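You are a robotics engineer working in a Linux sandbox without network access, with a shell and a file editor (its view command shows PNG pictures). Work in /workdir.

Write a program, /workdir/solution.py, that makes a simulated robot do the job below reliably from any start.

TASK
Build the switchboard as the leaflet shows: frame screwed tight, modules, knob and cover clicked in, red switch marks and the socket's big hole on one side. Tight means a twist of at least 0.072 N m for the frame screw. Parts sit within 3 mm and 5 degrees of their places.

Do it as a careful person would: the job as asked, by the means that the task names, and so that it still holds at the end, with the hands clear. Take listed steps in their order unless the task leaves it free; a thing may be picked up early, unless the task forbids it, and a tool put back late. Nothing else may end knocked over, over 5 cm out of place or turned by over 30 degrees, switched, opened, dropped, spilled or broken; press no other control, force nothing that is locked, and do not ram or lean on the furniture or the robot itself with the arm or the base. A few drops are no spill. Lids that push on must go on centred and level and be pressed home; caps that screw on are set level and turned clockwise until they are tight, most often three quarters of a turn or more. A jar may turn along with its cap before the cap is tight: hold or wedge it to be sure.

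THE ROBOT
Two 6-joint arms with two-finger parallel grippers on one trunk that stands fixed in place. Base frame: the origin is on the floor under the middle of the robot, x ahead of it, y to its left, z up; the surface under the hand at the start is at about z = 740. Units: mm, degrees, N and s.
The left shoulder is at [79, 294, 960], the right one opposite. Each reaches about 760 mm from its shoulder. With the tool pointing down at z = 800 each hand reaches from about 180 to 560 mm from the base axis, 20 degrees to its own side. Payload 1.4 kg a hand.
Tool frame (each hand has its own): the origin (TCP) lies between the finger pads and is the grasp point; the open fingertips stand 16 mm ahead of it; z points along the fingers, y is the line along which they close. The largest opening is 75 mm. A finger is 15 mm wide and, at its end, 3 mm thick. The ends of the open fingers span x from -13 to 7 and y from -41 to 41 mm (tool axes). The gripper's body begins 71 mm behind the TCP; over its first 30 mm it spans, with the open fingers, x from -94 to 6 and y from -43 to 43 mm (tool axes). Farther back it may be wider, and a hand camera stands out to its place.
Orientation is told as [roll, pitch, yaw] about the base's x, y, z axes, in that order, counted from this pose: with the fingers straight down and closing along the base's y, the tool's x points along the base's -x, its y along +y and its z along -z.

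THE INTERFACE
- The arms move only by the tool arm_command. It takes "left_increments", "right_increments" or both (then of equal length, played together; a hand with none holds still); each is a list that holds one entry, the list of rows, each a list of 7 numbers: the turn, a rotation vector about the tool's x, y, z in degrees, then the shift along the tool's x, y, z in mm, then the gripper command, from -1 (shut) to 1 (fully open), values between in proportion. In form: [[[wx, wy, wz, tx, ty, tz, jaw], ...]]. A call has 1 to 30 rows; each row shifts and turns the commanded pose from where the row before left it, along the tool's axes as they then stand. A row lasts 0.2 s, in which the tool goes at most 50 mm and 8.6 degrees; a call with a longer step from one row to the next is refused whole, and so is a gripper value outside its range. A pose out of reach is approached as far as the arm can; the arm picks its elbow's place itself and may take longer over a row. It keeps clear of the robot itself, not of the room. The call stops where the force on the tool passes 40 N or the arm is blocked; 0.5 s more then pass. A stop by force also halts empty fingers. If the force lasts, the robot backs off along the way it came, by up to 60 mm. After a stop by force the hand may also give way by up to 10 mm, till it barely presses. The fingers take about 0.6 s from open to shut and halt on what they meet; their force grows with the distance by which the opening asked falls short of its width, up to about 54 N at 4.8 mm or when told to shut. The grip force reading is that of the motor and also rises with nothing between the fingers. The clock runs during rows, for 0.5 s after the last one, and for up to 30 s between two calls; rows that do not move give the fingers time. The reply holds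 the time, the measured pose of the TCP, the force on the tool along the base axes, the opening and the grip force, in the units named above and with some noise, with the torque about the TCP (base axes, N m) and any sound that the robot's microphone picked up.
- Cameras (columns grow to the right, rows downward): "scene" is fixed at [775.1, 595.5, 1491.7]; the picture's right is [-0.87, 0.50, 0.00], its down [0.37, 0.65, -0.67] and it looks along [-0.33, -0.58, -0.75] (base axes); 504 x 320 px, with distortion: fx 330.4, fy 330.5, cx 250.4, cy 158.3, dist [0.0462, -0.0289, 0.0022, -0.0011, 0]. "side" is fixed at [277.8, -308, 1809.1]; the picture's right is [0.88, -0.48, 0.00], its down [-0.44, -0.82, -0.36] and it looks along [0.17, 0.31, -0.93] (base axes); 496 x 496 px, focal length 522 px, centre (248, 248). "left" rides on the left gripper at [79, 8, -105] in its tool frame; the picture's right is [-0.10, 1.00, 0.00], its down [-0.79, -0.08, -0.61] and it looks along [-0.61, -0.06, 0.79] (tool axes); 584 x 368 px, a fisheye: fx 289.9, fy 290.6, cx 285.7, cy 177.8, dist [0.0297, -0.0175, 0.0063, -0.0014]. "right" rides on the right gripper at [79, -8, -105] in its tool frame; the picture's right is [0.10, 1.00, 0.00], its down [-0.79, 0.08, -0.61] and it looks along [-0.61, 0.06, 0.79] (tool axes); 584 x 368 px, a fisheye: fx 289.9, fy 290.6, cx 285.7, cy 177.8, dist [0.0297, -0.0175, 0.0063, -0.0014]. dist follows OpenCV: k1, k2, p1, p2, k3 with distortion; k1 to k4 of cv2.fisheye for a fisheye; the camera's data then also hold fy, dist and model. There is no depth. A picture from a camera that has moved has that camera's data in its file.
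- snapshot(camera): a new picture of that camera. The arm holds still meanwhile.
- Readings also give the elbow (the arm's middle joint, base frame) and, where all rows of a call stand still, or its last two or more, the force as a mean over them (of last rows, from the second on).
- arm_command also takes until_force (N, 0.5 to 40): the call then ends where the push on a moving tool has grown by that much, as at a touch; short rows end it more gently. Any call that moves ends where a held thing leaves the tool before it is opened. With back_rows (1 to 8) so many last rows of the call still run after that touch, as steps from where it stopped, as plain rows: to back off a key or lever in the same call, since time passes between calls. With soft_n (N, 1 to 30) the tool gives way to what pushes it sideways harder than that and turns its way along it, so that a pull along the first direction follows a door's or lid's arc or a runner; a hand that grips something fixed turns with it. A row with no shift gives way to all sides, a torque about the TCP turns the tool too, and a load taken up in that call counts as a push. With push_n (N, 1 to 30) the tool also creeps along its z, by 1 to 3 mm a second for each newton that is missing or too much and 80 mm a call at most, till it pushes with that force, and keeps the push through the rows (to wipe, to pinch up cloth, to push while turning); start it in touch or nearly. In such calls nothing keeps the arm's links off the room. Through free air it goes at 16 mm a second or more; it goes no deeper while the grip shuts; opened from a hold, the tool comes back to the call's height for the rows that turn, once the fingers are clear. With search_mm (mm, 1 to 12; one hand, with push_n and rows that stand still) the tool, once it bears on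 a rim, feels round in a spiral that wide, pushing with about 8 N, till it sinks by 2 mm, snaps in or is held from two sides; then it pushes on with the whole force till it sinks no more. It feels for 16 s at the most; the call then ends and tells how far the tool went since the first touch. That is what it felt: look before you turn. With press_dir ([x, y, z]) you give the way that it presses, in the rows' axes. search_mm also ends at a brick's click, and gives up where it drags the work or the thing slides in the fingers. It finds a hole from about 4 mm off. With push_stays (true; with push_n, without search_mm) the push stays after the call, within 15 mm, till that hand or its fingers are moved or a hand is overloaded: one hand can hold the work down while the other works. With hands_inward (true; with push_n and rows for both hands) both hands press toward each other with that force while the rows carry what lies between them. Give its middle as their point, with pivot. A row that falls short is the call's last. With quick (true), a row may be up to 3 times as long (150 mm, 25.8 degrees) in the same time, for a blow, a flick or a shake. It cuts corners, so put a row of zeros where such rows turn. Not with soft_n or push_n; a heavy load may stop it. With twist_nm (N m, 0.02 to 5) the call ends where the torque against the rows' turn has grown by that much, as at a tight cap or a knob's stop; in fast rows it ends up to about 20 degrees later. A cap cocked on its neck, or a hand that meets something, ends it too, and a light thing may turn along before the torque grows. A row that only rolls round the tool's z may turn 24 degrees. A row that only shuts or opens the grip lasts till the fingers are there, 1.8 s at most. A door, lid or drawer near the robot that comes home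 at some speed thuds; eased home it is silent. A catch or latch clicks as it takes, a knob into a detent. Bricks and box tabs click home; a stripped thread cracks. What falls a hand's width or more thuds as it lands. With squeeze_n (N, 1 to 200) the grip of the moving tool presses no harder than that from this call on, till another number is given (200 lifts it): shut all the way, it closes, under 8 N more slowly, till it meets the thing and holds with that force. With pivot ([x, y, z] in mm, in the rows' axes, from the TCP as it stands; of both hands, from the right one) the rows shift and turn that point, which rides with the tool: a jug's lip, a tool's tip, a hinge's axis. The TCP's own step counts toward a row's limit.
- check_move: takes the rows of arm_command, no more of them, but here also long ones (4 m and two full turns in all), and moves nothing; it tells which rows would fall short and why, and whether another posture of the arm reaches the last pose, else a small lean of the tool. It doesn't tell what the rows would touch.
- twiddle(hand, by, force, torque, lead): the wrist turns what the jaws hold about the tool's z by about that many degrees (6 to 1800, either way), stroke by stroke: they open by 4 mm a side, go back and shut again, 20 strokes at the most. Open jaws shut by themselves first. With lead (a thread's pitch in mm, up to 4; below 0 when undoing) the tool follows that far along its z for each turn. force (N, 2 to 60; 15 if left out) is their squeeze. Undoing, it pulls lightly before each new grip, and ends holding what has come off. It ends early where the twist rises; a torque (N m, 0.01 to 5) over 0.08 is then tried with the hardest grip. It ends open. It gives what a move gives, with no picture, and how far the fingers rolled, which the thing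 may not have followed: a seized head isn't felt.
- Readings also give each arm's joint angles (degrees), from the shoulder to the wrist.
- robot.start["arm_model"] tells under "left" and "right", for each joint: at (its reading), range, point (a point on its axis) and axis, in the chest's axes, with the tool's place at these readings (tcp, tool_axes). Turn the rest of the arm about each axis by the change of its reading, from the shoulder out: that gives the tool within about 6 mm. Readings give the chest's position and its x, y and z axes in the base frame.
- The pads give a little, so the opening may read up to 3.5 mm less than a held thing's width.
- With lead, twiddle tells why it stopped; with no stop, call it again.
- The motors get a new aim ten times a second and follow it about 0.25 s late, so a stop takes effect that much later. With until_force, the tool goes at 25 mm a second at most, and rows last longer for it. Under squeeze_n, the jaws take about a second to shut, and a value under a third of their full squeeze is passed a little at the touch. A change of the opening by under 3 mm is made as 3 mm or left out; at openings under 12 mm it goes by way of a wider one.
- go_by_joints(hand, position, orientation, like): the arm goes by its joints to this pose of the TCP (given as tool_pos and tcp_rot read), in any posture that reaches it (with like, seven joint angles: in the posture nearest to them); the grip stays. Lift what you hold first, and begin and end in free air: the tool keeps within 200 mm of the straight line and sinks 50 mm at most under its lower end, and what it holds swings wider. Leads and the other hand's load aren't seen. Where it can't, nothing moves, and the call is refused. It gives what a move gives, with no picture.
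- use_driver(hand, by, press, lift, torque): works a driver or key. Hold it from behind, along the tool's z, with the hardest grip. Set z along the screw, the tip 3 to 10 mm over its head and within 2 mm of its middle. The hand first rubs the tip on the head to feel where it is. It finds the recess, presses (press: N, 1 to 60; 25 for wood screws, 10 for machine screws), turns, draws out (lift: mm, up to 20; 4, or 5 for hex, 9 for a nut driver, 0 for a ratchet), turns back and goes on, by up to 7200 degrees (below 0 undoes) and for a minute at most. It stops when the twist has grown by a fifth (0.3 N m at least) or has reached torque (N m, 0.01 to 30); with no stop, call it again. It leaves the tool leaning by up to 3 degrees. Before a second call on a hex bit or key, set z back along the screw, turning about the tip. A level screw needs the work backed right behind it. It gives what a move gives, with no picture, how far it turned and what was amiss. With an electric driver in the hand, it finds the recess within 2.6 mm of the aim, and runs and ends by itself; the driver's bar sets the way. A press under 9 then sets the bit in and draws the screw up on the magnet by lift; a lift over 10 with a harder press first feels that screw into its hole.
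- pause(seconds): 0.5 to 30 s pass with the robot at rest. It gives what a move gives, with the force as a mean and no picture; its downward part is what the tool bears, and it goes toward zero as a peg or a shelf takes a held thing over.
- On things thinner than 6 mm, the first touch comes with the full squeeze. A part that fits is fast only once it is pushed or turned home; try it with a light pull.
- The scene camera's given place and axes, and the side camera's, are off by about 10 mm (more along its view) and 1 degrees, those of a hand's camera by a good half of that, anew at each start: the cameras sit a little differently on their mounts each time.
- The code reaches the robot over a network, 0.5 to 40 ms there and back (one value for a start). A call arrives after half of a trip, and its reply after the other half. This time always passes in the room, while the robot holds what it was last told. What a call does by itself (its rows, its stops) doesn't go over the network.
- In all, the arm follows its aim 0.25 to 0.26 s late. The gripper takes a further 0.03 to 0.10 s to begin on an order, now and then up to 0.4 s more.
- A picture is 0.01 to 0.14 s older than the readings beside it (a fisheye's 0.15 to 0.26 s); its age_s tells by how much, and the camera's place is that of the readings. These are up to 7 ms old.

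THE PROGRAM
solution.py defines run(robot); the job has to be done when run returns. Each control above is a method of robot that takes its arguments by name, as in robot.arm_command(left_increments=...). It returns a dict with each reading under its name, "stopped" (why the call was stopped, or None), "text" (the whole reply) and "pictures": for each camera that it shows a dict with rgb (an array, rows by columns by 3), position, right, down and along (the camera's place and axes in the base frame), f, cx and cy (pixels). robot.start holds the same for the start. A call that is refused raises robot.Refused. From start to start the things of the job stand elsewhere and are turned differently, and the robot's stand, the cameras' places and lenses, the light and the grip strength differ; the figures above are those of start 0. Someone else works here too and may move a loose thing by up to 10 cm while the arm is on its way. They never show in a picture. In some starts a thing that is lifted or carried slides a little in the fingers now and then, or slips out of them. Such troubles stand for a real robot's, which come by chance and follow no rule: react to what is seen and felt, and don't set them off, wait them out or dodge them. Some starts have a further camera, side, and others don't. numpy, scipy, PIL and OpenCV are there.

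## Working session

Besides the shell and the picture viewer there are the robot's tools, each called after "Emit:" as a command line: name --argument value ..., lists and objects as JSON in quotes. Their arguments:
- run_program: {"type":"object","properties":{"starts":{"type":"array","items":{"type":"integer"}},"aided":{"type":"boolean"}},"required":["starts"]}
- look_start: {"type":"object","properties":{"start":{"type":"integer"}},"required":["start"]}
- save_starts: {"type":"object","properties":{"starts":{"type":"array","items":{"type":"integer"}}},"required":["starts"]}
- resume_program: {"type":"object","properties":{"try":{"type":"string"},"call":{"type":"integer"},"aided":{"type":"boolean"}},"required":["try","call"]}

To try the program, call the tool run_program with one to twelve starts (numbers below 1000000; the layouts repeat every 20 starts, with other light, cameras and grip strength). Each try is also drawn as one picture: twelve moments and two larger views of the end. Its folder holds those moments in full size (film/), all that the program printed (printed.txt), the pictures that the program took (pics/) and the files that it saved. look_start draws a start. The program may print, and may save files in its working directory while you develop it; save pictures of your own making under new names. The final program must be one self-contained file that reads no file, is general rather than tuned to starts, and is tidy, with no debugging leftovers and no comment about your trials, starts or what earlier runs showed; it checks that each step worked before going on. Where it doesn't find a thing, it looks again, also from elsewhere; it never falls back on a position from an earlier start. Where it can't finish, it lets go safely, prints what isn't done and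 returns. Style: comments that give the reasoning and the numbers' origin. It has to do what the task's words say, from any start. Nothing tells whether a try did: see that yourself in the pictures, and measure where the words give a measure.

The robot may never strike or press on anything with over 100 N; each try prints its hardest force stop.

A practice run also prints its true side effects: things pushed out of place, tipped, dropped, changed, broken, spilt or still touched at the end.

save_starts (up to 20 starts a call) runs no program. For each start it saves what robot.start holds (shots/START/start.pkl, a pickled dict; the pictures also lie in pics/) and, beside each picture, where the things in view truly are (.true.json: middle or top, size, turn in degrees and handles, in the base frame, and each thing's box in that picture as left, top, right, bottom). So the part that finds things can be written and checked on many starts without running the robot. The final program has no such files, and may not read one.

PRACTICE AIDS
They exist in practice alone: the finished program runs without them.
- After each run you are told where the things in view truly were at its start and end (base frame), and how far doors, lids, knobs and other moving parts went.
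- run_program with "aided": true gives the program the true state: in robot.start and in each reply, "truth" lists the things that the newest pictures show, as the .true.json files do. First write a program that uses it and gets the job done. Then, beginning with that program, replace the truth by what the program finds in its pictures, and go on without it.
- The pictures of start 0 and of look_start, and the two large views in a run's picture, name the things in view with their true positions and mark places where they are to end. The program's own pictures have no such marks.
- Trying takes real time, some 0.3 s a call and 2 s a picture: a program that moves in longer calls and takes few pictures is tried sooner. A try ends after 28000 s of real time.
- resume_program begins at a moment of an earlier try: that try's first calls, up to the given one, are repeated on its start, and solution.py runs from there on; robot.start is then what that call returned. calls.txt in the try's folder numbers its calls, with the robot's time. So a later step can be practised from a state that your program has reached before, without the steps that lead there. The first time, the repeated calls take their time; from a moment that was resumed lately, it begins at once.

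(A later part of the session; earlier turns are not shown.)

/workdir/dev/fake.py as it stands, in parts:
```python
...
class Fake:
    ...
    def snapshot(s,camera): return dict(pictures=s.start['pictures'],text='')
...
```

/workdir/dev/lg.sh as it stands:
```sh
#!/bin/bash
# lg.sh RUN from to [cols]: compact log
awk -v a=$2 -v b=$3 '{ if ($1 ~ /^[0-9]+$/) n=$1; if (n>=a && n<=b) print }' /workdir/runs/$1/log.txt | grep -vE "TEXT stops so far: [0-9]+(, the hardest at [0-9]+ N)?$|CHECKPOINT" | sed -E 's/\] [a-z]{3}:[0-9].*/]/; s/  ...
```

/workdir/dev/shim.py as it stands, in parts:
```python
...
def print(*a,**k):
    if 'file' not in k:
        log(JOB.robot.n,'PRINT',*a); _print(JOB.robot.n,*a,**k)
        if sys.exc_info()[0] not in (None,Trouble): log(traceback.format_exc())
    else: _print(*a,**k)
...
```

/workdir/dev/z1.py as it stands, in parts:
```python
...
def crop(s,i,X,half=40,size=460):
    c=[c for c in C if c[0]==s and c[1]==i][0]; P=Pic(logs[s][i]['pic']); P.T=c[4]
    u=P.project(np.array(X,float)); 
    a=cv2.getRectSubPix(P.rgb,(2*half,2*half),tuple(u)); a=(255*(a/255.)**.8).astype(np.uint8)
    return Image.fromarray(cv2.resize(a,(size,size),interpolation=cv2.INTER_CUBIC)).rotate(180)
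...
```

```bash
cd /workdir; dev/lg.sh 054_start203 69 201 190
```

```text
69 r 1 [465 -75.6 830.8] lag [1.5 0.9 4.3] F [-0.7 -0.5 -0.2] w 24 move<go
70 r 9 [624.2 -304.6 835.3] lag [-0.6 -1.1 -0.3] F [11.5 -0.8 0.2] w 24 move<go
71 r 1 [623.8 -304.8 817.7] lag [-0.1 -0.9 -2.5] F [3.2 -0.5 1.2] w 24 move<go
72 r 3 [624.2 -305 809.7] lag [-0.6 -1.4 -5.1] F [-1.6 0.8 1.5] w 24 miss [0.5 0.5 2.5] pick
73 r 1 [624.2 -305 809.8] lag [-0.6 -1.5 -5.2] F [-1.2 -0.3 0.1] w 24 rest<pick
74 LOOK right [-0.3 1.3 -1.1 0 0.2 -0.1]
75 r 6 [623.7 -306.1 782] lag [-1.2 -1 -5.1] F [-3.2 0.6 0.1] w 24 miss [0.6 -0.5 -0.1] pick
76 r 1 [623.7 -306.1 782.1] lag [-1.2 -1 -5.2] F [-1.5 -0.6 0.2] w 24 rest<pick
77 LOOK right [0.2 0.2 -0.1 -0 0.1 -0]
78 r 2 [622.4 -305.3 771.5] lag [-0.4 -1.4 -2.7] F [1.4 0.2 0.3] w 24 miss [-0.7 0.4 -2.5] creep
79 r 1 [624.8 -306.4 770] lag [-1.9 -0.6 -4.6] F [9.9 0.2 -0.5] w 24 miss [1.5 -0.7 2] creep
80 r 2 [622.8 -305.5 764.1] lag [-1.4 -0.8 -3.8] F [1.7 0.6 0.5] w 24 miss [-0.5 0.2 -0.9] creep
81 r 1 [621.9 -306 761.5] lag [-0.2 -0.5 -2.2] F [-8.6 -0.6 0.3] w 24 miss [-1.3 -0.3 -1.6] creep
82 r 1 [623.8 -305.2 762] lag [-0.8 -0.9 -2.1] F [-11.7 0.1 0.8] w 24 miss [0.7 0.4 -0.1] creep
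83 r 3 [624.7 -305.6 762.5] lag [-1.6 -0.5 -2.7] F [1.4 0.4 0.8] w 7.7  grip<pick
84 r 4 [622.9 -305 779.4] lag [1.6 -0.7 8.2] F [-0.7 0.2 -1.7] w 7.7 move<rise
85 r 1 [623.7 -305.5 781.1] lag [0.9 -0.2 6.5] F [0.4 -0.6 -1.6] w 7.7 rest<rise
86 LOOK right [0.3 -0.3 0.1 0 0 0]
 held screw 0.68 dgrip [0.2 0.3 -0.4 0.5 -2 0] [624.6 -305.6 766][0.1 -2.3 1.3] true [624, -305, 777] y-90 t2 z [766, 788]
87 r 2 [622.6 -304.7 845.9] lag [0.8 -1.2 4.2] F [-12.9 1.1 -2.4] w 7.7 move<go
88 r 14 [469.7 71.8 850.1] lag [-0.9 1 -0.2] F [-4.5 -5.1 -1.5] w 7.7 move<go
89 r 1 [468.5 71.4 836.2] lag [0.2 1.3 2.3] F [4.5 3.5 1] w 7.7 move<go
90 r 2 [469.6 71.8 829] lag [-0.4 2.1 3.9] F [7 9.1 0.1] w 7.7 miss [0.6 -0.8 -1.5] close_in
91 r 1 [468.3 72.7 828.7] lag [0.9 1.2 4.2] F [4.2 4 0.4] w 7.7 rest<close_in
92 LOOK right [1.1 -1.4 0.8 -0.1 0.1 -0.1]
 held screw 0.88 dgrip [0.2 0.1 -0.1 0.2 -0.5 0] [468.4 71.8 812.6][-0.2 -0.4 1.2] true [467, 72, 824] y-90 t3 z [812, 835]
93 r 2 [471.4 73.4 826.6] lag [-1.2 0.5 -3.9] F [5.6 5.8 0.2] w 7.7 miss [2.1 0.6 7.8] close_in
94 r 1 [470.6 74 826.2] lag [-0.4 -0.1 -3.5] F [0.3 -1.1 0.5] w 7.7 rest<close_in
95 LOOK right [0.3 0.5 -0.5 -0 -0 -0]
 held screw 1.00 dgrip [0 0 -0.1 0.1 -0.1 0] [471 75 811.5][0.6 -0.8 1.2] true [470, 76, 823] y-90 t3 z [812, 834]
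96 r 1 [467.6 72.2 820.6] lag [1 0.1 -1.2] F [-5.5 -5.5 -0.3] w 7.7 miss [-1.5 -0.2 -2.2] creep
97 r 1 [469.7 73.5 822.6] lag [0.3 -0.8 -3] F [-8.1 -7.6 -1.7] w 7.7 miss [0.7 1 1.6] creep
98 r 1 [467.3 72 816.1] lag [2 -0.5 0.3] F [-10.1 -9.8 -0.9] w 7.7 miss [-1.6 -0.3 -3.1] creep
99 r 1 [469.2 72 816.5] lag [1.7 0 1.2] F [-8.9 -8.9 -1.5] w 7.7 miss [0.2 -0.5 -0.9] creep
100 r 1 [469.2 72.5 813.5] lag [1.7 -0 3.3] F [5.1 5.6 0.9] w 7.7 miss [0.1 -0 -2.1] creep
101 r 1 [469 72.5 813.3] lag [1.7 -0.1 3.8] F [3.7 3.3 0.1] w 7.7 miss [-0.1 -0 -0.5] creep
102 r 1 [468.7 72.6 813] lag [2.1 -0.2 2.7] F [7.3 8.1 0.7] w 7.7 miss [-0.4 0.1 1.1] creep
103 r 1 [470.5 73.5 815.7] lag [0.7 -1.1 -2.9] F [7.3 7.2 0] w 7.7 miss [1.4 0.9 5.5] creep
104 r 2 [469.2 72.4 806.7] lag [0.6 -1 -1.2] F [6.5 6.8 2.1] w 7.7 miss [0.1 -0.1 -1.7] creep
105 r 1 [469.2 72.4 806.7] lag [0.4 -0.9 -1.3] F [6.3 6.3 1.6] w 7.7 miss [0.1 -0.1 0.1] creep
106 r 1 [469.1 72.3 806.5] lag [0.5 -0.7 -3.1] F [3.6 5.3 2] w 7.7 miss [-0 -0.3 1.8] creep
107 r 1 [469.2 72.3 806.3] lag [0.4 -0.4 -6.5] F [3.8 4.3 2.7] w 7.7 miss [0.1 -0.3 3.4] creep
108 r 2 [468.9 72.6 805.9] lag [0.6 -0.4 -11.3] F [3.3 4.1 5.6] w 7.7 miss [-0.2 0 4.8] creep
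109 r 1 [468.9 72.4 806.9] lag [0.2 0.1 -3.5] F [-1.4 -0.8 0.1] w 7.7 ease<sink
110 r 1 [468.6 72.5 806.5] lag [0.6 0.1 -3.1] F [-2.9 -2 -0.8] w 7.7 miss [-0.5 -0.1 -0.4] sink
112 r 60 [469.3 73.3 806.4] lag [-3.2 -3.2 -9.9] F [1.6 2.7 2.2] w 7.7 feel_around<sink
113 r 2 [469.5 72.5 805.6] lag [-3.6 -3.1 -16.2] F [-5.1 -4.7 4.4] w 7.7 miss [0.4 -0.1 6.2] creep
114 r 1 [468.8 73.4 806.8] lag [0.3 -1.4 -3.6] F [4 2.2 0.9] w 7.7 ease<insert
115 r 4 [468.5 73.7 829.9] lag [0.2 -0.3 -0.1] F [6.9 6.8 -0.1] w 7.7 move<rise
116 r 1 [468.8 73.3 829.4] lag [-0.1 0.1 0.4] F [-0.3 0 -1.1] w 7.7 rest<rise
117 r 3 [468.3 72.5 821.2] lag [0.7 0 -2.9] F [-3.9 -3.9 -0.6] w 7.7 miss [-0.7 0.1 3.3] insert
118 r 1 [468.3 72.5 821.3] lag [0.7 0.1 -3] F [-3 -3.4 -0.1] w 7.7 rest<insert
119 LOOK right [0 -0.2 -0.2 0 0 0]
 held screw 0.96 dgrip [0 -0 -0.1 -0 0.1 -0] [468.7 72.6 806.4][-0.1 0.2 1.3] true [468, 73, 818] y-90 t4 z [806, 829]
120 r 1 [470.5 72.6 815.7] lag [-0.8 0 0.5] F [9.6 10.1 -0.6] w 7.7 miss [1.4 0 -3.6] creep
121 r 1 [467.4 71.5 813.5] lag [0.9 0.9 4.5] F [-2.1 -3.1 -1.1] w 7.7 miss [-1.7 -0.9 -3.9] creep
122 r 1 [470.3 73 821.7] lag [-0.3 0.5 -1.6] F [2.4 0.8 -0.4] w 7.7 miss [1.2 0.3 6.1] creep
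123 r 2 [467.5 72.4 812.8] lag [1.1 0.6 -0.5] F [-10.2 -10.4 -1.1] w 7.7 miss [-1.5 0 -1.1] creep
124 r 1 [470.7 72.8 814] lag [-0.4 0.3 -2.4] F [-7.8 -8.3 -0.8] w 7.7 miss [1.6 0.2 1.9] creep
125 r 1 [468.4 72.8 807] lag [0.3 -0.1 0.9] F [5.4 5.4 1.7] w 7.7 miss [-0.6 0.4 -3.3] creep
126 r 1 [469.2 71.7 806.8] lag [0.1 0.7 2.6] F [1.6 2.3 -0.1] w 7.7 miss [0.1 -0.9 -1.6] creep
127 r 1 [469 74.1 811.3] lag [0.2 -0.8 -2.1] F [10.4 9.4 0.4] w 7.7 miss [0 1.6 4.7] creep
128 r 2 [469.4 72.9 806.1] lag [-0.1 -1.2 -3.4] F [-5.5 -5.8 0] w 7.7 miss [0.3 0.3 1.2] creep
129 r 1 [469.5 72.9 805.9] lag [-0.5 -1.5 -6.2] F [-2.3 -1 2.1] w 7.7 miss [0.3 0.3 2.8] creep
130 r 1 [469.5 72.8 805.7] lag [-0.8 -1.8 -10.7] F [-1.8 -2.3 2.5] w 7.7 miss [0.3 0.2 4.4] creep
131 r 1 [470 71.9 807.1] lag [-0.7 0.5 -3.9] F [5 6.5 0.1] w 7.7 ease<sink
132 r 1 [468.9 74.1 806.4] lag [-0.3 -1.1 -3.3] F [1 1.6 1.5] w 7.7 miss [-0.3 1.5 -0.7] sink
134 r 60 [468.7 70.3 798.6] lag [-3.5 -0 -2] F [7.3 8.6 0.3] w 7.7 feel_around<sink
135 r 1 [467.1 71.7 796.3] lag [-1.6 0.6 1.3] F [-8 -9.2 -0.6] w 7.7 miss [-1.8 -0.6 -3.1] creep
136 r 1 [467.5 71.8 797.4] lag [-0.1 1.2 3.4] F [7 6.5 0] w 7.7 miss [-1.6 -0.7 -2.1] creep
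137 r 1 [467.6 71.8 796.6] lag [1.4 1.9 1.8] F [-5.6 -5.3 -0.6] w 7.7 miss [-1.5 -0.7 1.6] creep
138 r 1 [470.2 74.4 799.5] lag [0.4 0.1 -2.9] F [3.8 3.9 -0.6] w 7.7 miss [1.1 1.8 4.5] creep
139 r 1 [469.6 73.1 798.8] lag [-0.2 -0.5 -2.3] F [-4.4 -4.1 -0.5] w 7.7 miss [0.5 0.6 -0.7] sink
141 r 60 [468.1 73 793] lag [-2 -3.2 -4.1] F [-7.4 -7.5 0.5] w 7.7 feel_around<sink
142 r 1 [468.4 72.7 793.1] lag [-1.3 -3.4 -2.2] F [-6 -6.2 0.1] w 7.7 miss [-0.7 0.3 -1.8] creep
143 r 1 [469.5 71.8 793.7] lag [-1.8 -2.7 -0.9] F [5.6 5.2 1.2] w 7.7 miss [0.5 -0.7 -1.3] creep
144 r 3 [468.3 70.5 792.3] lag [-0.6 -1.4 0.5] F [4.4 4.1 0.5] w 17.9 grip<release
145 r 4 [468.3 71.3 819.4] lag [0.1 -0.8 -2.1] F [-4.2 -4.6 -0.9] w 17.9 move<rise
146 r 1 [468.3 71.4 819.5] lag [-0 -0.9 -2.2] F [-3 -3.9 -0.8] w 17.9 rest<rise
147 LOOK right [0.1 0.2 -0.2 -0 0 -0]
 moved screw 0.92 [-0.9 -0.1 -0.5 0 -0.2 0.1] [469.7 72.9 778.9][0.1 -0.1 1.2] true [469, 73, 790] y-90 t0 z [779, 801]
147 STEP 3 setting the right screw
148 r 1 [469.5 72 845.4] lag [-0.3 -0.2 -3.2] F [-2.4 -2.6 -0.9] w 23.7 move<go
149 r 15 [623.4 -344.7 844.7] lag [-0.3 -1.1 -2.5] F [7.4 0 0.8] w 23.7 move<go
150 r 1 [623 -344.7 818.9] lag [0.1 -1.1 -4] F [5 -0.1 1.2] w 23.7 move<go
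151 r 3 [623.8 -345.7 806.6] lag [-0.7 -1.1 -3.7] F [0.3 0.4 0.6] w 23.7 miss [0.7 -0 -0.4] pick
152 r 1 [623.8 -345.7 806.7] lag [-0.7 -1.1 -3.8] F [2 -0.5 1.2] w 23.7 rest<pick
153 LOOK right [0.2 0.4 -0.4 0 0.1 -0.1]
154 r 6 [623.8 -346.6 782.3] lag [-1.4 -0.2 -4.2] F [-6.1 0.4 0.2] w 23.7 miss [0.6 -0.9 0.3] pick
155 r 1 [623.8 -346.1 782.4] lag [-1.4 -0.7 -4.3] F [-0.1 0.3 0.9] w 23.7 rest<pick
156 LOOK right [-0.1 0.2 -0.4 0 0.1 0]
157 r 2 [623.7 -345.7 775.1] lag [-1.9 -0.6 -5.4] F [2.1 -0.6 1.4] w 23.7 miss [0.5 -0.1 1.1] creep
158 r 2 [623.2 -344.9 767] lag [-1.9 -1.4 -4.4] F [0.5 -0.4 2.5] w 23.7 miss [-0 0.8 -1] creep
159 r 1 [622.9 -346.4 765.3] lag [-1.6 -0.7 -4.7] F [1.5 0.2 1.9] w 23.7 miss [-0.2 -0.7 0.3] creep
160 r 1 [621.7 -345.5 760.4] lag [-0.1 -0.9 -2.1] F [1.3 -0.2 0.4] w 23.7 miss [-1.4 0.2 -2.6] creep
161 r 1 [623 -346.5 762] lag [0.1 -0.3 -2.1] F [-13.1 1.8 1.3] w 23.7 miss [-0.3 -0.7 0] creep
162 r 3 [623.9 -346.2 762.4] lag [-0.8 -0.6 -2.6] F [-0.3 0.4 0.6] w 7.7  grip<pick
163 r 4 [621.1 -345.5 781.7] lag [2.5 -0.6 5.9] F [0.3 0.6 -0.7] w 7.7 move<rise
164 r 1 [621.1 -345.6 781.4] lag [2.6 -0.6 6.2] F [-1 0.4 -1.4] w 7.7 rest<rise
165 LOOK right [0.2 -0.3 0.2 0 0 0]
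 held screw 0.72 dgrip [0.4 0.4 -0.2 0.5 -2.4 0] [622.9 -345.9 766.3][-0.9 -1 0.9] true [622, -345, 777] y-90 t2 z [766, 789]
166 r 3 [620.2 -345 856.9] lag [0.8 -0.9 0.3] F [-14.2 1.5 -2] w 7.7 move<go
167 r 7 [468.4 -223.2 855] lag [-0.3 0.7 2.1] F [4.3 0.5 0] w 7.7 move<go
168 r 1 [468.7 -222.9 841] lag [-0.4 0.5 -2.5] F [-7.4 -2.3 0.2] w 7.7 move<go
169 r 3 [469 -221.9 832.1] lag [-1.2 -0.1 -4] F [-0.3 1.1 0.8] w 7.7 miss [0.8 0.6 1.5] close_in
170 r 1 [468.9 -221.6 831.3] lag [-1.1 -0.4 -3.2] F [0.4 -0.5 0.3] w 7.7 rest<close_in
171 LOOK right [-1 -0.5 -0.9 0 -0.1 0.1]
 held screw 0.83 dgrip [0.4 0.2 -0 0.3 -1.3 0] [471.6 -221.8 817.7][0.3 -1.3 1.1] true [470, -222, 829] y-90 t3 z [818, 841]
172 r 3 [467 -222.7 818.9] lag [-0.4 -0.3 -3.3] F [-0.1 0 0.4] w 7.7 miss [-0.9 -0.2 0.1] close_in
173 r 1 [467.3 -222.6 818] lag [-0.7 -0.3 -2.4] F [0.1 -1.1 0.7] w 7.7 rest<close_in
174 LOOK right [-0.2 -0 -0.2 0 -0 0]
 held screw 0.91 dgrip [0.2 0.1 -0 0.2 -0.6 0] [469.2 -222.2 803.4][0.2 -0.5 1] true [468, -222, 815] y-90 t4 z [803, 826]
175 r 1 [465.9 -223.3 812.9] lag [0.8 0.5 0.3] F [-3.9 -1.7 0.4] w 7.7 miss [-1.5 -0.7 -2.7] creep
176 r 1 [467.1 -222.7 813.4] lag [1.2 0.6 0.8] F [-1.4 -0.1 0.1] w 7.7 miss [-0.4 -0.2 -0.4] creep
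177 r 1 [468.4 -222 813.7] lag [0.5 0.1 -1] F [-0.9 0.2 0.4] w 7.7 miss [0.8 0.5 1.7] creep
178 r 1 [469.7 -222.1 812.4] lag [-1.4 -0.4 -3.2] F [0.1 -0.2 0.8] w 7.7 miss [2 0.5 2.2] creep
179 r 1 [466.5 -222.7 808.3] lag [-0.3 -0.3 -3.1] F [0 -0.2 1.8] w 7.7 miss [-1.2 -0.1 -0.1] creep
180 r 1 [467.3 -222.6 806.6] lag [0 -0.2 -3.1] F [0.1 -0.8 0.7] w 7.7 miss [-0.4 -0 -0] creep
181 r 1 [468.5 -223.7 804.4] lag [-0.8 1 -2.8] F [-5.9 0.4 1.1] w 7.7 miss [0.8 -1.2 -0.4] creep
182 r 1 [468.1 -222.1 803.4] lag [-1.2 0.6 -3.2] F [-0.9 -0.3 1.2] w 7.7 miss [0.4 0.4 0.4] creep
183 r 1 [467.7 -223.2 800.4] lag [-1.3 1.3 -2.5] F [-1.6 -0.3 -0.1] w 7.7 miss [0.1 -0.7 -0.8] creep
184 r 1 [467.6 -223.1 800] lag [-1.3 2 -3] F [-6.4 -0.6 1.2] w 7.7 miss [-0 -0.6 0.6] creep
185 r 1 [467.3 -221.3 798.6] lag [-1.1 0.7 -2.1] F [-0.8 -0.9 1.3] w 7.7 miss [-0.3 1.2 -0.8] creep
186 r 1 [467.5 -222.1 796.4] lag [-1 0.2 -3.5] F [0.1 -0.2 3] w 7.7 miss [-0 0.4 1.5] creep
187 r 1 [467.8 -222.7 796.5] lag [-1.2 0.4 -5.2] F [2 1.7 2.7] w 7.7 miss [0.2 -0.2 1.6] creep
188 r 1 [467.9 -223.2 796.8] lag [-0.6 0.6 -2.7] F [1.6 -0.2 0.8] w 7.7 ease<sink
189 r 1 [467.9 -222.6 796.8] lag [-0.8 0.6 -2.8] F [1.8 0.2 1.1] w 7.7 miss [0.2 -0 -0] sink
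191 r 60 [467.9 -223.3 793.4] lag [-5.2 0.5 -4] F [-0.1 0.1 0.5] w 7.7 feel_around<sink
192 r 1 [467.7 -222.3 793.6] lag [-5.3 0.3 -2.7] F [0.8 -0.4 0.9] w 7.7 miss [0.1 0.2 -1.3] creep
193 r 1 [467.4 -222.4 793.6] lag [-5.1 0.2 -1.4] F [-2.2 -0.3 -1] w 7.7 miss [-0.2 0.1 -1.3] creep
194 r 3 [462.9 -223.4 793.4] lag [-0.9 1.2 -1] F [-2.1 -0.6 0.1] w 17.9 grip<release
195 r 4 [460.8 -224 814] lag [1.9 0.5 4.5] F [-2.7 -1 -1.5] w 17.9 move<rise
196 r 1 [460.9 -224.5 814.1] lag [1.8 1 4.4] F [0.2 -1.2 -1.5] w 17.9 rest<rise
197 LOOK right [0.3 0.4 0.3 0 0 0]
 moved screw 1.00 [-0.2 -0.2 -0.8 0.5 -0.3 -0.1] [469.4 -222.6 778.7][0.5 -0.1 1.1] true [469, -223, 790] y-90 t0 z [779, 801]
198 r 3 [461.4 -224.2 814.8] lag [1.5 0.8 3.3] F [1 -0.4 -1] w 27.8 grip<clear_hands
199 r 4 [459.1 -224.3 840.7] lag [2.2 0 4.2] F [-4.9 -1.5 -1.9] w 27.8 move<rise
200 r 1 [459.2 -224.8 840.8] lag [2 0.5 4.1] F [-0.9 0.2 -1.9] w 27.8 rest<rise
201 r 7 [309.5 -333.2 912.3] lag [-1 -0.7 0.8] F [-3.8 1.5 -1.5] w 27.8 move<go
201 PRINT real 552 s
```

```bash
cd /workdir && cat > dev/mont2.py <<'E'
import sys
from PIL import Image, ImageDraw
run=sys.argv[1]; box=tuple(map(int,sys.argv[2].split(','))); names=sys.argv[3:]
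ims=[]; s=420/(box[2]-box[0]); h=int(s*(box[3]-box[1]))
for n in names:
    im=Image.open(f'runs/{run}/pics/{n}.png').convert('RGB').crop(box).resize((420,h),Image.LANCZOS).point(lambda v:int(255*(v/255)**0.65))
    ImageDraw.Draw(im).text((4,4),n,fill='yellow'); ims.append(im)
W=3; H=(len(ims)+W-1)//W
M=Image.new('RGB',(420*W,h*H))
for i,im in enumerate(ims): M.paste(im,(420*(i%W),h*(i//W)))
M.save('dev/m.png')
E
python3 dev/mont2.py 053_start203 230,70,340,180 134_right 164_right 189_right 389_right 393_right 396_right; sed -n 95,112p solution.py; sed -n 228,312p solution.py
```

```text
# ----------------------------------------------------------------------------
# The things, as boxes and upright cylinders
# ----------------------------------------------------------------------------

# Typical colours in neutral light.  Only the sense of their differences counts.
COLOURS = {
    'board': (122, 110, 102), 'teal': (102, 160, 155), 'dark': (72, 68, 70),
    'white': (245, 232, 225), 'grey': (150, 145, 145), 'red': (219, 60, 50),
    'yellow': (255, 200, 58), 'wood': (175, 132, 88), 'hole': (25, 25, 25),
    'steel': (150, 145, 135), 'core': (75, 68, 66),
}
MATERIALS = list(COLOURS)
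PALETTE = np.array(list(COLOURS.values()), float)
STEEL = MATERIALS.index('steel')  # mirrors its surroundings: may look bright or dark
BEVELLED = MATERIALS.index('teal')  # case and cover have no sharp edges
# Brightness, red against green, and yellow against blue.
FRAME_HEIGHT = 9.6
CORE_HEIGHT = 20.0  # a module's core goes through its slot; its cap rests on the frame
CAP_TOP = 30.0
SCREW_SHANK, SCREW_TOP = 17.5, 21.5
COVER_TOP, COVER_END = 10.7, 151.85  # the middle of the strips at the window's ends
RIBS = [112.5 - 25 * k for k in range(7)] + [-87.5]


def module(material, width=24, boxes=(), cylinders=()):
    return Shape([('core', 0, 0, 43.6, width - 2.2, 0, CORE_HEIGHT),
                  (material, 0, 0, 50, width, CORE_HEIGHT, CAP_TOP), *boxes], cylinders)


SHAPES = {
    'case': Shape(
        [('teal', 0, 0, 71, 323, 0, 3)]
        + [('teal', s * 34, 0, 4, 324, 0, 38) for s in SIDES]
        + [('teal', s * 35, 0, 2, 324, 38, 40) for s in SIDES]
        + [('teal', 0, s * 160, 71, 4, 0, 38) for s in SIDES]
        + [('teal', 0, s * 161, 71, 2, 38, 40) for s in SIDES]
        + [('teal', s * 28, t * 150.5, 12, 19, 0, BOSS_TOP) for s in SIDES for t in SIDES],
        [('teal', 0, s * HOLE_Y, 16, 0, BOSS_TOP) for s in SIDES]
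        + [('hole', 0, s * HOLE_Y, 5, BOSS_TOP, BOSS_TOP + 0.05) for s in SIDES], 1.5),
    'rails': Shape(
        [('wood', s * 41, 0, 8, 230, 0, 7.3) for s in SIDES]
        + [('wood', 0, s * 166.7, 51, 8, 0, 7.3) for s in SIDES], pitch=2),
    'frame': Shape(
        [('dark', s * 26.65, 0, 8.7, 314, 0, FRAME_HEIGHT) for s in SIDES]
        + [('dark', 0, s * 146.65, 62, 20.7, 0, FRAME_HEIGHT) for s in SIDES]
        + [('dark', 0, y, 46, 2.4, 0, FRAME_HEIGHT) for y in RIBS],
        [('hole', 0, s * HOLE_Y, 5.6, FRAME_HEIGHT, FRAME_HEIGHT + 0.05) for s in SIDES], 1.5),
    'cover': Shape(  # a plate with a window, on a skirt
        [('teal', s * 38, 0, 4, 332, 0, 7.8) for s in SIDES]
        + [('teal', 0, s * 164, 79, 4, 0, 7.8) for s in SIDES]
        + [('teal', s * 31.6, 0, 10.8, 332, 7.5, COVER_TOP) for s in SIDES]
        + [('teal', 0, s * COVER_END, 74, 28.3, 7.5, COVER_TOP) for s in SIDES], pitch=1.5),
    'fuse': module('dark', cylinders=[('dark', 0, 0, 15.4, CAP_TOP, 33)]),
    'indicator': module('red', cylinders=[('red', 0, 0, 15.4, CAP_TOP, 32.3)]),
    'bell': module('yellow', cylinders=[('yellow', 0, 0, 15.4, CAP_TOP, 33)]),
    # The red mark and the big hole lie toward +x.
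    'switch': module('white', boxes=[('white', 0, 0, 40.5, 19, CAP_TOP, 33.5),
                                     ('red', 15.3, 0, 5.5, 14, 33.5, 33.6)]),
    'socket': module('white', 49, cylinders=[
        ('hole', x, y, diameter, CAP_TOP, CAP_TOP + 0.05)
        for x, y, diameter in ((12.5, 0, 8.5), (-8.8, 10.5, 6), (-8.8, -10.5, 6))]),
    'dimmer': module('grey', 49, cylinders=[('steel', 0, 0, 6, CAP_TOP, 40)]),
    'knob': Shape(cylinders=[('white', 0, 0, 28, 0, 14.3)]),
    'screw': Shape(cylinders=[('steel', 0, 0, 5, 0, SCREW_SHANK),
                              ('steel', 0, 0, 9, SCREW_SHANK, SCREW_TOP)], pitch=0.6),
    'block': Shape([('wood', 0, 0, 24, 64, 0, 7.4)]),
}

# The hand, measured likewise.  A finger's points are given along the tool's x, outward
# from its pad, and along the tool's z.
FINGER_TIP = np.array([4.6, 0.0, 17.0])  # lowest when the tool stands or leans forward
FINGER_OUTLINE = np.array([(-49.8, 2.15, -35.1), (-6.9, -0.35, 12.7), (4.6, 0.55, 17.0),
                           (6.9, 2.4, 14.6), (6.55, 7.46, -12.1), (6.55, 23.4, -50.3)])
# Hulls, a millimetre too large, of what the hand hides from its camera.
FINGER_HULLS = [ConvexHull(points).equations for points in (
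    [(8, -0.8, 17.5), (8, 3.6, 16.5), (-8.5, -0.8, 14), (-8.5, 3.6, 14),
     (8, 8.8, -12), (8, -0.8, -12), (-30, 8.8, -12), (-30, -0.8, -12)],
    [(8, 8.8, -12), (8, -0.8, -12), (-30, 8.8, -12), (-30, -0.8, -12), (8, 25, -50),
     (8, 27, -72), (8, -0.8, -72), (-84, 1, -72), (-84, 27, -72), (-64, 25, -50)])]
PALM_HULL = ConvexHull([(x, y, z) for x in (9, -94) for y in (-52, 52)
                        for z in (-62.5, -100)]).equations


def hand_hit(tool, width, eye, rays):
    """For each ray the distance to the hand."""
    eye, rays = apply(inverse(tool), eye), rays @ tool[:3, :3]
    distance = np.full(len(rays), np.inf)
    pieces = [(hull, side, width / 2) for hull in FINGER_HULLS for side in SIDES]
    for hull, side, outward in pieces + [(PALM_HULL, 1, 0)]:
        mirror = np.array([1, side, 1])
        rate = (rays * mirror) @ hull[:, :3].T
        gap = hull[:, :3] @ (eye * mirror - [0, outward, 0]) + hull[:, 3]
        at = -gap / np.where(np.abs(rate) < 1e-9, 1e-9, rate)
        enter = np.where(rate < 0, at, -np.inf).max(1)
        leave = np.where(rate > 0, at, np.inf).min(1)
        distance = np.where((enter <= leave) & (enter > 0), np.minimum(distance, enter), distance)
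    return distance


# ----------------------------------------------------------------------------
# Pictures, and fitting shapes to their edges
```

View /workdir/dev/m.png

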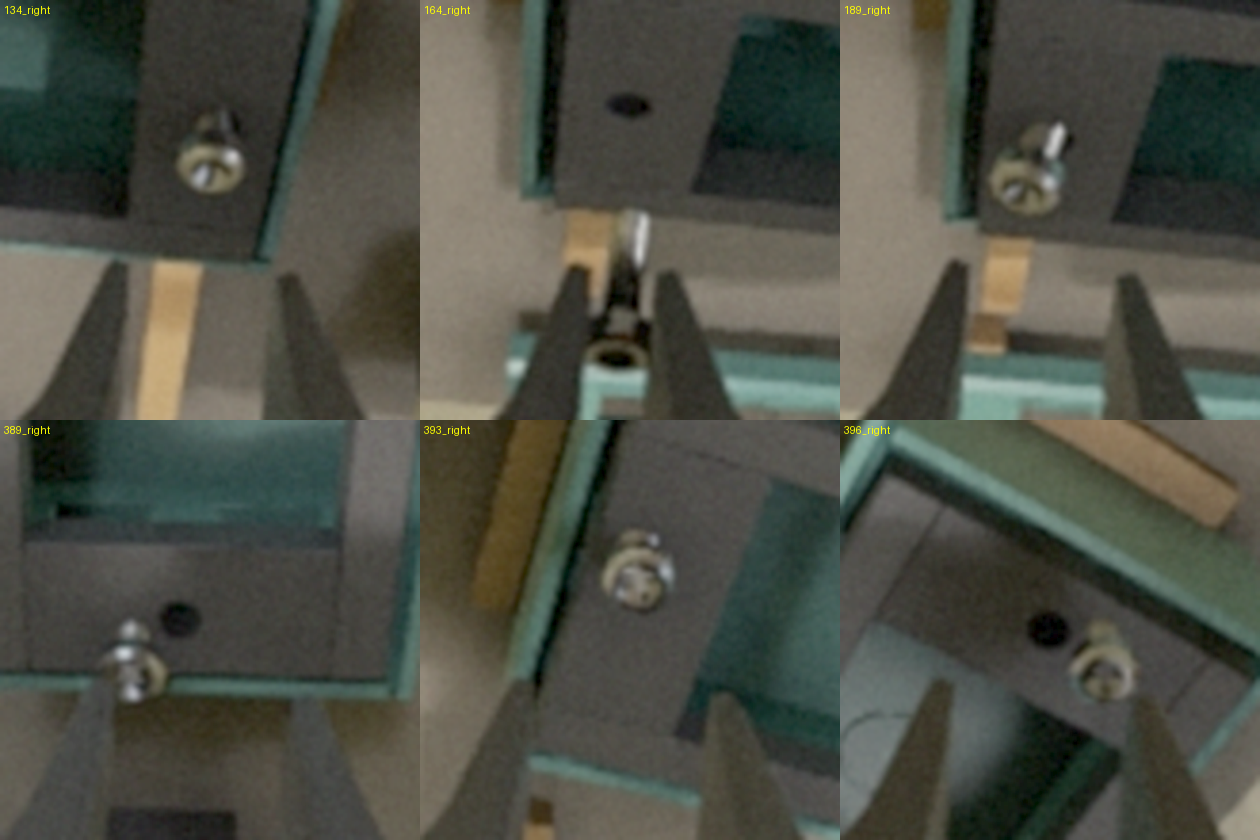

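```bash
cd /workdir && cat > solution.py <<'E'
def run(robot):
    s=robot.start
    def show(r):
        print({k:r[k] for k in r if k.startswith('right') and 'joint' not in k and 'elbow' not in k}, r.get('stopped'))
    show(s)
    r=robot.snapshot(camera='right')
    tr=r.get('truth'); tr=tr.get('things',tr) if isinstance(tr,dict) else tr or []
    print([(t['centre'],t['tilt'],t['foot_top_z']) for t in tr if t['name']=='frame screw'])
    r=robot.snapshot(camera='scene')
E
```

```text
(no output)
```

Emit:
resume_program --try "053_start203" --call 155 --aided true

```text
start 203: the program ran to its end; ended at 178 s after 2 calls; force stops 0; side effects: switch screw1 is still touched; picture: runs/055_start203/film.png
truly, at the start (base frame, mm): module frame middle [575.0, -75.0, 763.0], turned -90.0 degrees; frame screw middle [625.0, -305.0, 759.0], turned -90.0 degrees; frame screw middle [625.0, -345.0, 759.0], turned -90.0 degrees; fuse module middle [460.0, 145.0, 765.0], turned -90.0 degrees; indicator module middle [460.0, 265.0, 765.0], turned -90.0 degrees; switch module middle [550.0, 145.0, 765.0], turned -90.0 degrees; switch module middle [550.0, 205.0, 765.0], turned -90.0 degrees; switch module middle [550.0, 265.0, 765.0], turned -90.0 degrees; switch module middle [640.0, 205.0, 765.0], turned -90.0 degrees; bell module middle [460.0, 205.0, 765.0], turned -90.0 degrees; dimmer module middle [460.0, -310.0, 768.0], turned -90.0 degrees; socket module middle [460.0, -395.0, 763.0], turned -90.0 degrees; dimmer knob middle [545.0, -310.0, 756.0], turned -90.0 degrees; cover plate middle [680.0, -75.0, 763.0], turned -90.0 degrees; switchboard case middle [470.0, -75.0, 768.0], turned -90.0 degrees; yellow t-shirt middle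 [549.0, 492.0, 772.0], its own corners (two of the hem, then the upper outer ends) [[545.0, 571.0, 741.0], [553.0, 499.0, 741.0], [451.0, 443.0, 741.0], [626.0, 547.0, 741.0]], the middle of its top edge [526.0, 408.0, 745.0], 20% lying open
truly, at the end (base frame, mm): module frame middle [470.0, -74.0, 787.0], turned -90.0 degrees; frame screw middle [470.0, 73.0, 790.0], turned -90.0 degrees; frame screw middle [471.0, -221.0, 803.0], turned -89.0 degrees; fuse module middle [460.0, 145.0, 765.0], turned -90.0 degrees; indicator module middle [460.0, 265.0, 765.0], turned -90.0 degrees; switch module middle [550.0, 145.0, 765.0], turned -90.0 degrees; switch module middle [550.0, 205.0, 765.0], turned -90.0 degrees; switch module middle [550.0, 265.0, 765.0], turned -90.0 degrees; switch module middle [640.0, 205.0, 765.0], turned -90.0 degrees; bell module middle [460.0, 205.0, 765.0], turned -90.0 degrees; dimmer module middle [460.0, -310.0, 768.0], turned -90.0 degrees; socket module middle [460.0, -395.0, 763.0], turned -90.0 degrees; dimmer knob middle [545.0, -310.0, 756.0], turned -90.0 degrees; cover plate middle [680.0, -75.0, 763.0], turned -90.0 degrees; switchboard case middle [470.0, -75.0, 768.0], turned -90.0 degrees; switchboard board middle [570.0, -75.0, 749.0], turned -90.0 degrees
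{'right_tool_pos': [463.4, -220.3, 822.4], 'right_tcp_rot': [1.8, -36.2, -1.0], 'right_force': [0.7, 0.2, 1.9], 'right_wrist_torque': [-0.04, 0.11, 0.0], 'right_grip_width': 7.7, 'right_finger_force': 59.1} None
[([470.0, 73.0, 790.0], 0, [779.0, 801.0]), ([471.0, -221.0, 803.0], 11, [791.0, 815.0])]
```

Emit:
resume_program --try "053_start203" --call 161 --aided true

```text
start 203: the program ran to its end; ended at 194 s after 2 calls; force stops 0; side effects: switch frame is still touched; switch screw1 is still touched; picture: runs/056_start203/film.png
truly, at the start (base frame, mm): module frame middle [575.0, -75.0, 763.0], turned -90.0 degrees; frame screw middle [625.0, -305.0, 759.0], turned -90.0 degrees; frame screw middle [625.0, -345.0, 759.0], turned -90.0 degrees; fuse module middle [460.0, 145.0, 765.0], turned -90.0 degrees; indicator module middle [460.0, 265.0, 765.0], turned -90.0 degrees; switch module middle [550.0, 145.0, 765.0], turned -90.0 degrees; switch module middle [550.0, 205.0, 765.0], turned -90.0 degrees; switch module middle [550.0, 265.0, 765.0], turned -90.0 degrees; switch module middle [640.0, 205.0, 765.0], turned -90.0 degrees; bell module middle [460.0, 205.0, 765.0], turned -90.0 degrees; dimmer module middle [460.0, -310.0, 768.0], turned -90.0 degrees; socket module middle [460.0, -395.0, 763.0], turned -90.0 degrees; dimmer knob middle [545.0, -310.0, 756.0], turned -90.0 degrees; cover plate middle [680.0, -75.0, 763.0], turned -90.0 degrees; switchboard case middle [470.0, -75.0, 768.0], turned -90.0 degrees; yellow t-shirt middle [549.0, 492.0, 772.0], its own corners (two of the hem, then the upper outer ends) [[545.0, 571.0, 741.0], [553.0, 499.0, 741.0], [451.0, 443.0, 741.0], [626.0, 547.0, 741.0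]], the middle of its top edge [526.0, 408.0, 745.0], 20% lying open
truly, at the end (base frame, mm): module frame middle [470.0, -74.0, 787.0], turned -90.0 degrees; frame screw middle [470.0, 73.0, 790.0], turned -90.0 degrees; frame screw middle [470.0, -222.0, 793.0], turned -90.0 degrees; fuse module middle [460.0, 145.0, 765.0], turned -90.0 degrees; indicator module middle [460.0, 265.0, 765.0], turned -90.0 degrees; switch module middle [550.0, 145.0, 765.0], turned -90.0 degrees; switch module middle [550.0, 205.0, 765.0], turned -90.0 degrees; switch module middle [550.0, 265.0, 765.0], turned -90.0 degrees; switch module middle [640.0, 205.0, 765.0], turned -90.0 degrees; bell module middle [460.0, 205.0, 765.0], turned -90.0 degrees; dimmer module middle [460.0, -310.0, 768.0], turned -90.0 degrees; socket module middle [460.0, -395.0, 763.0], turned -90.0 degrees; dimmer knob middle [545.0, -310.0, 756.0], turned -90.0 degrees; cover plate middle [680.0, -75.0, 763.0], turned -90.0 degrees; switchboard case middle [470.0, -75.0, 768.0], turned -90.0 degrees; switchboard board middle [570.0, -75.0, 749.0], turned -90.0 degrees
{'right_tool_pos': [461.9, -220.4, 812.9], 'right_tcp_rot': [1.7, -35.9, -1.1], 'right_force': [-1.1, -0.4, 1.3], 'right_wrist_torque': [-0.03, 0.08, 0.02], 'right_grip_width': 7.7, 'right_finger_force': 59.1} None
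[([470.0, 73.0, 790.0], 0, [779.0, 801.0]), ([470.0, -222.0, 793.0], 10, [781.0, 805.0])]
```

Emit:
resume_program --try "053_start203" --call 162 --aided true

```text
start 203: the program ran to its end; ended at 195 s after 2 calls; force stops 0; side effects: none; picture: runs/057_start203/film.png
truly, at the start (base frame, mm): module frame middle [575.0, -75.0, 763.0], turned -90.0 degrees; frame screw middle [625.0, -305.0, 759.0], turned -90.0 degrees; frame screw middle [625.0, -345.0, 759.0], turned -90.0 degrees; fuse module middle [460.0, 145.0, 765.0], turned -90.0 degrees; indicator module middle [460.0, 265.0, 765.0], turned -90.0 degrees; switch module middle [550.0, 145.0, 765.0], turned -90.0 degrees; switch module middle [550.0, 205.0, 765.0], turned -90.0 degrees; switch module middle [550.0, 265.0, 765.0], turned -90.0 degrees; switch module middle [640.0, 205.0, 765.0], turned -90.0 degrees; bell module middle [460.0, 205.0, 765.0], turned -90.0 degrees; dimmer module middle [460.0, -310.0, 768.0], turned -90.0 degrees; socket module middle [460.0, -395.0, 763.0], turned -90.0 degrees; dimmer knob middle [545.0, -310.0, 756.0], turned -90.0 degrees; cover plate middle [680.0, -75.0, 763.0], turned -90.0 degrees; switchboard case middle [470.0, -75.0, 768.0], turned -90.0 degrees; yellow t-shirt middle [549.0, 492.0, 772.0], its own corners (two of the hem, then the upper outer ends) [[545.0, 571.0, 741.0], [553.0, 499.0, 741.0], [451.0, 443.0, 741.0], [626.0, 547.0, 741.0]], the middle of its top edge [526.0, 408.0, 745.0], 20% lying open
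truly, at the end (base frame, mm): module frame middle [470.0, -74.0, 787.0], turned -90.0 degrees; frame screw middle [470.0, 73.0, 790.0], turned -90.0 degrees; frame screw middle [469.0, -223.0, 792.0], turned -89.0 degrees; fuse module middle [460.0, 145.0, 765.0], turned -90.0 degrees; indicator module middle [460.0, 265.0, 765.0], turned -90.0 degrees; switch module middle [550.0, 145.0, 765.0], turned -90.0 degrees; switch module middle [550.0, 205.0, 765.0], turned -90.0 degrees; switch module middle [550.0, 265.0, 765.0], turned -90.0 degrees; switch module middle [640.0, 205.0, 765.0], turned -90.0 degrees; bell module middle [460.0, 205.0, 765.0], turned -90.0 degrees; dimmer module middle [460.0, -310.0, 768.0], turned -90.0 degrees; socket module middle [460.0, -395.0, 763.0], turned -90.0 degrees; dimmer knob middle [545.0, -310.0, 756.0], turned -90.0 degrees; cover plate middle [680.0, -75.0, 763.0], turned -90.0 degrees; switchboard case middle [470.0, -75.0, 768.0], turned -90.0 degrees; switchboard board middle [570.0, -75.0, 749.0], turned -90.0 degrees
{'right_tool_pos': [462.4, -220.0, 813.3], 'right_tcp_rot': [1.7, -36.0, -1.0], 'right_force': [-1.0, 0.1, 0.9], 'right_mean force': [-1.07, -0.22, 0.62], 'right_wrist_torque': [-0.01, 0.06, -0.02], 'right_grip_width': 17.9, 'right_finger_force': 0.1} None
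[([470.0, 73.0, 790.0], 0, [779.0, 801.0]), ([469.0, -223.0, 792.0], 18, [780.0, 805.0])]
```

Emit:
resume_program --try "053_start203" --call 164 --aided true

```text
start 203: the program ran to its end; ended at 198 s after 2 calls; force stops 0; side effects: none; picture: runs/058_start203/film.png
truly, at the start (base frame, mm): module frame middle [575.0, -75.0, 763.0], turned -90.0 degrees; frame screw middle [625.0, -305.0, 759.0], turned -90.0 degrees; frame screw middle [625.0, -345.0, 759.0], turned -90.0 degrees; fuse module middle [460.0, 145.0, 765.0], turned -90.0 degrees; indicator module middle [460.0, 265.0, 765.0], turned -90.0 degrees; switch module middle [550.0, 145.0, 765.0], turned -90.0 degrees; switch module middle [550.0, 205.0, 765.0], turned -90.0 degrees; switch module middle [550.0, 265.0, 765.0], turned -90.0 degrees; switch module middle [640.0, 205.0, 765.0], turned -90.0 degrees; bell module middle [460.0, 205.0, 765.0], turned -90.0 degrees; dimmer module middle [460.0, -310.0, 768.0], turned -90.0 degrees; socket module middle [460.0, -395.0, 763.0], turned -90.0 degrees; dimmer knob middle [545.0, -310.0, 756.0], turned -90.0 degrees; cover plate middle [680.0, -75.0, 763.0], turned -90.0 degrees; switchboard case middle [470.0, -75.0, 768.0], turned -90.0 degrees; yellow t-shirt middle [549.0, 492.0, 772.0], its own corners (two of the hem, then the upper outer ends) [[545.0, 571.0, 741.0], [553.0, 499.0, 741.0], [451.0, 443.0, 741.0], [626.0, 547.0, 741.0]], the middle of its top edge [526.0, 408.0, 745.0], 20% lying open
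truly, at the end (base frame, mm): module frame middle [470.0, -74.0, 787.0], turned -90.0 degrees; frame screw middle [470.0, 73.0, 790.0], turned -90.0 degrees; frame screw middle [469.0, -223.0, 792.0], turned -89.0 degrees; fuse module middle [460.0, 145.0, 765.0], turned -90.0 degrees; indicator module middle [460.0, 265.0, 765.0], turned -90.0 degrees; switch module middle [550.0, 145.0, 765.0], turned -90.0 degrees; switch module middle [550.0, 205.0, 765.0], turned -90.0 degrees; switch module middle [550.0, 265.0, 765.0], turned -90.0 degrees; switch module middle [640.0, 205.0, 765.0], turned -90.0 degrees; bell module middle [460.0, 205.0, 765.0], turned -90.0 degrees; dimmer module middle [460.0, -310.0, 768.0], turned -90.0 degrees; socket module middle [460.0, -395.0, 763.0], turned -90.0 degrees; dimmer knob middle [545.0, -310.0, 756.0], turned -90.0 degrees; cover plate middle [680.0, -75.0, 763.0], turned -90.0 degrees; switchboard case middle [470.0, -75.0, 768.0], turned -90.0 degrees; switchboard board middle [570.0, -75.0, 749.0], turned -90.0 degrees
{'right_tool_pos': [460.5, -220.6, 835.0], 'right_tcp_rot': [1.5, -35.5, -1.0], 'right_force': [-0.3, 0.3, -1.1], 'right_mean force': [-0.18, 0.09, -1.37], 'right_wrist_torque': [0.03, -0.04, -0.02], 'right_grip_width': 17.9, 'right_finger_force': 0.1} None
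[([470.0, 73.0, 790.0], 0, [779.0, 801.0]), ([469.0, -223.0, 792.0], 18, [780.0, 805.0])]
```

Emit:
resume_program --try "053_start203" --call 352 --aided true

```text
start 203: the program ran to its end; ended at 565 s after 2 calls; force stops 0; side effects: none; picture: runs/059_start203/film.png
truly, at the start (base frame, mm): module frame middle [575.0, -75.0, 763.0], turned -90.0 degrees; frame screw middle [625.0, -305.0, 759.0], turned -90.0 degrees; frame screw middle [625.0, -345.0, 759.0], turned -90.0 degrees; fuse module middle [460.0, 145.0, 765.0], turned -90.0 degrees; indicator module middle [460.0, 265.0, 765.0], turned -90.0 degrees; switch module middle [550.0, 145.0, 765.0], turned -90.0 degrees; switch module middle [550.0, 205.0, 765.0], turned -90.0 degrees; switch module middle [550.0, 265.0, 765.0], turned -90.0 degrees; switch module middle [640.0, 205.0, 765.0], turned -90.0 degrees; bell module middle [460.0, 205.0, 765.0], turned -90.0 degrees; dimmer module middle [460.0, -310.0, 768.0], turned -90.0 degrees; socket module middle [460.0, -395.0, 763.0], turned -90.0 degrees; dimmer knob middle [545.0, -310.0, 756.0], turned -90.0 degrees; cover plate middle [680.0, -75.0, 763.0], turned -90.0 degrees; switchboard case middle [470.0, -75.0, 768.0], turned -90.0 degrees; yellow t-shirt middle [549.0, 492.0, 772.0], its own corners (two of the hem, then the upper outer ends) [[545.0, 571.0, 741.0], [553.0, 499.0, 741.0], [451.0, 443.0, 741.0], [626.0, 547.0, 741.0]], the middle of its top edge [526.0, 408.0, 745.0], 20% lying open
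truly, at the end (base frame, mm): module frame middle [469.0, -74.0, 787.0], turned -90.0 degrees; frame screw middle [470.0, 74.0, 785.0], turned -117.0 degrees; frame screw middle [461.0, -225.0, 793.0], turned -144.0 degrees; fuse module middle [460.0, 145.0, 765.0], turned -90.0 degrees; indicator module middle [460.0, 265.0, 765.0], turned -90.0 degrees; switch module middle [550.0, 145.0, 765.0], turned -90.0 degrees; switch module middle [550.0, 205.0, 765.0], turned -90.0 degrees; switch module middle [550.0, 265.0, 765.0], turned -90.0 degrees; switch module middle [640.0, 205.0, 765.0], turned -90.0 degrees; bell module middle [460.0, 205.0, 765.0], turned -90.0 degrees; dimmer module middle [460.0, -310.0, 768.0], turned -90.0 degrees; socket module middle [460.0, -395.0, 763.0], turned -90.0 degrees; dimmer knob middle [545.0, -310.0, 756.0], turned -90.0 degrees; cover plate middle [680.0, -75.0, 763.0], turned -90.0 degrees; switchboard case middle [469.0, -74.0, 768.0], turned -90.0 degrees; switchboard board middle [570.0, -75.0, 749.0], turned -90.0 degrees
{'right_tool_pos': [473.6, -221.4, 834.7], 'right_tcp_rot': [0.6, -1.9, 9.8], 'right_force': [-2.8, -0.1, -0.1], 'right_wrist_torque': [0.05, -0.03, -0.06], 'right_grip_width': 21.8, 'right_finger_force': 0.1} None
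[([470.0, 74.0, 785.0], 0, [774.0, 796.0]), ([461.0, -225.0, 793.0], 1, [782.0, 804.0])]
```

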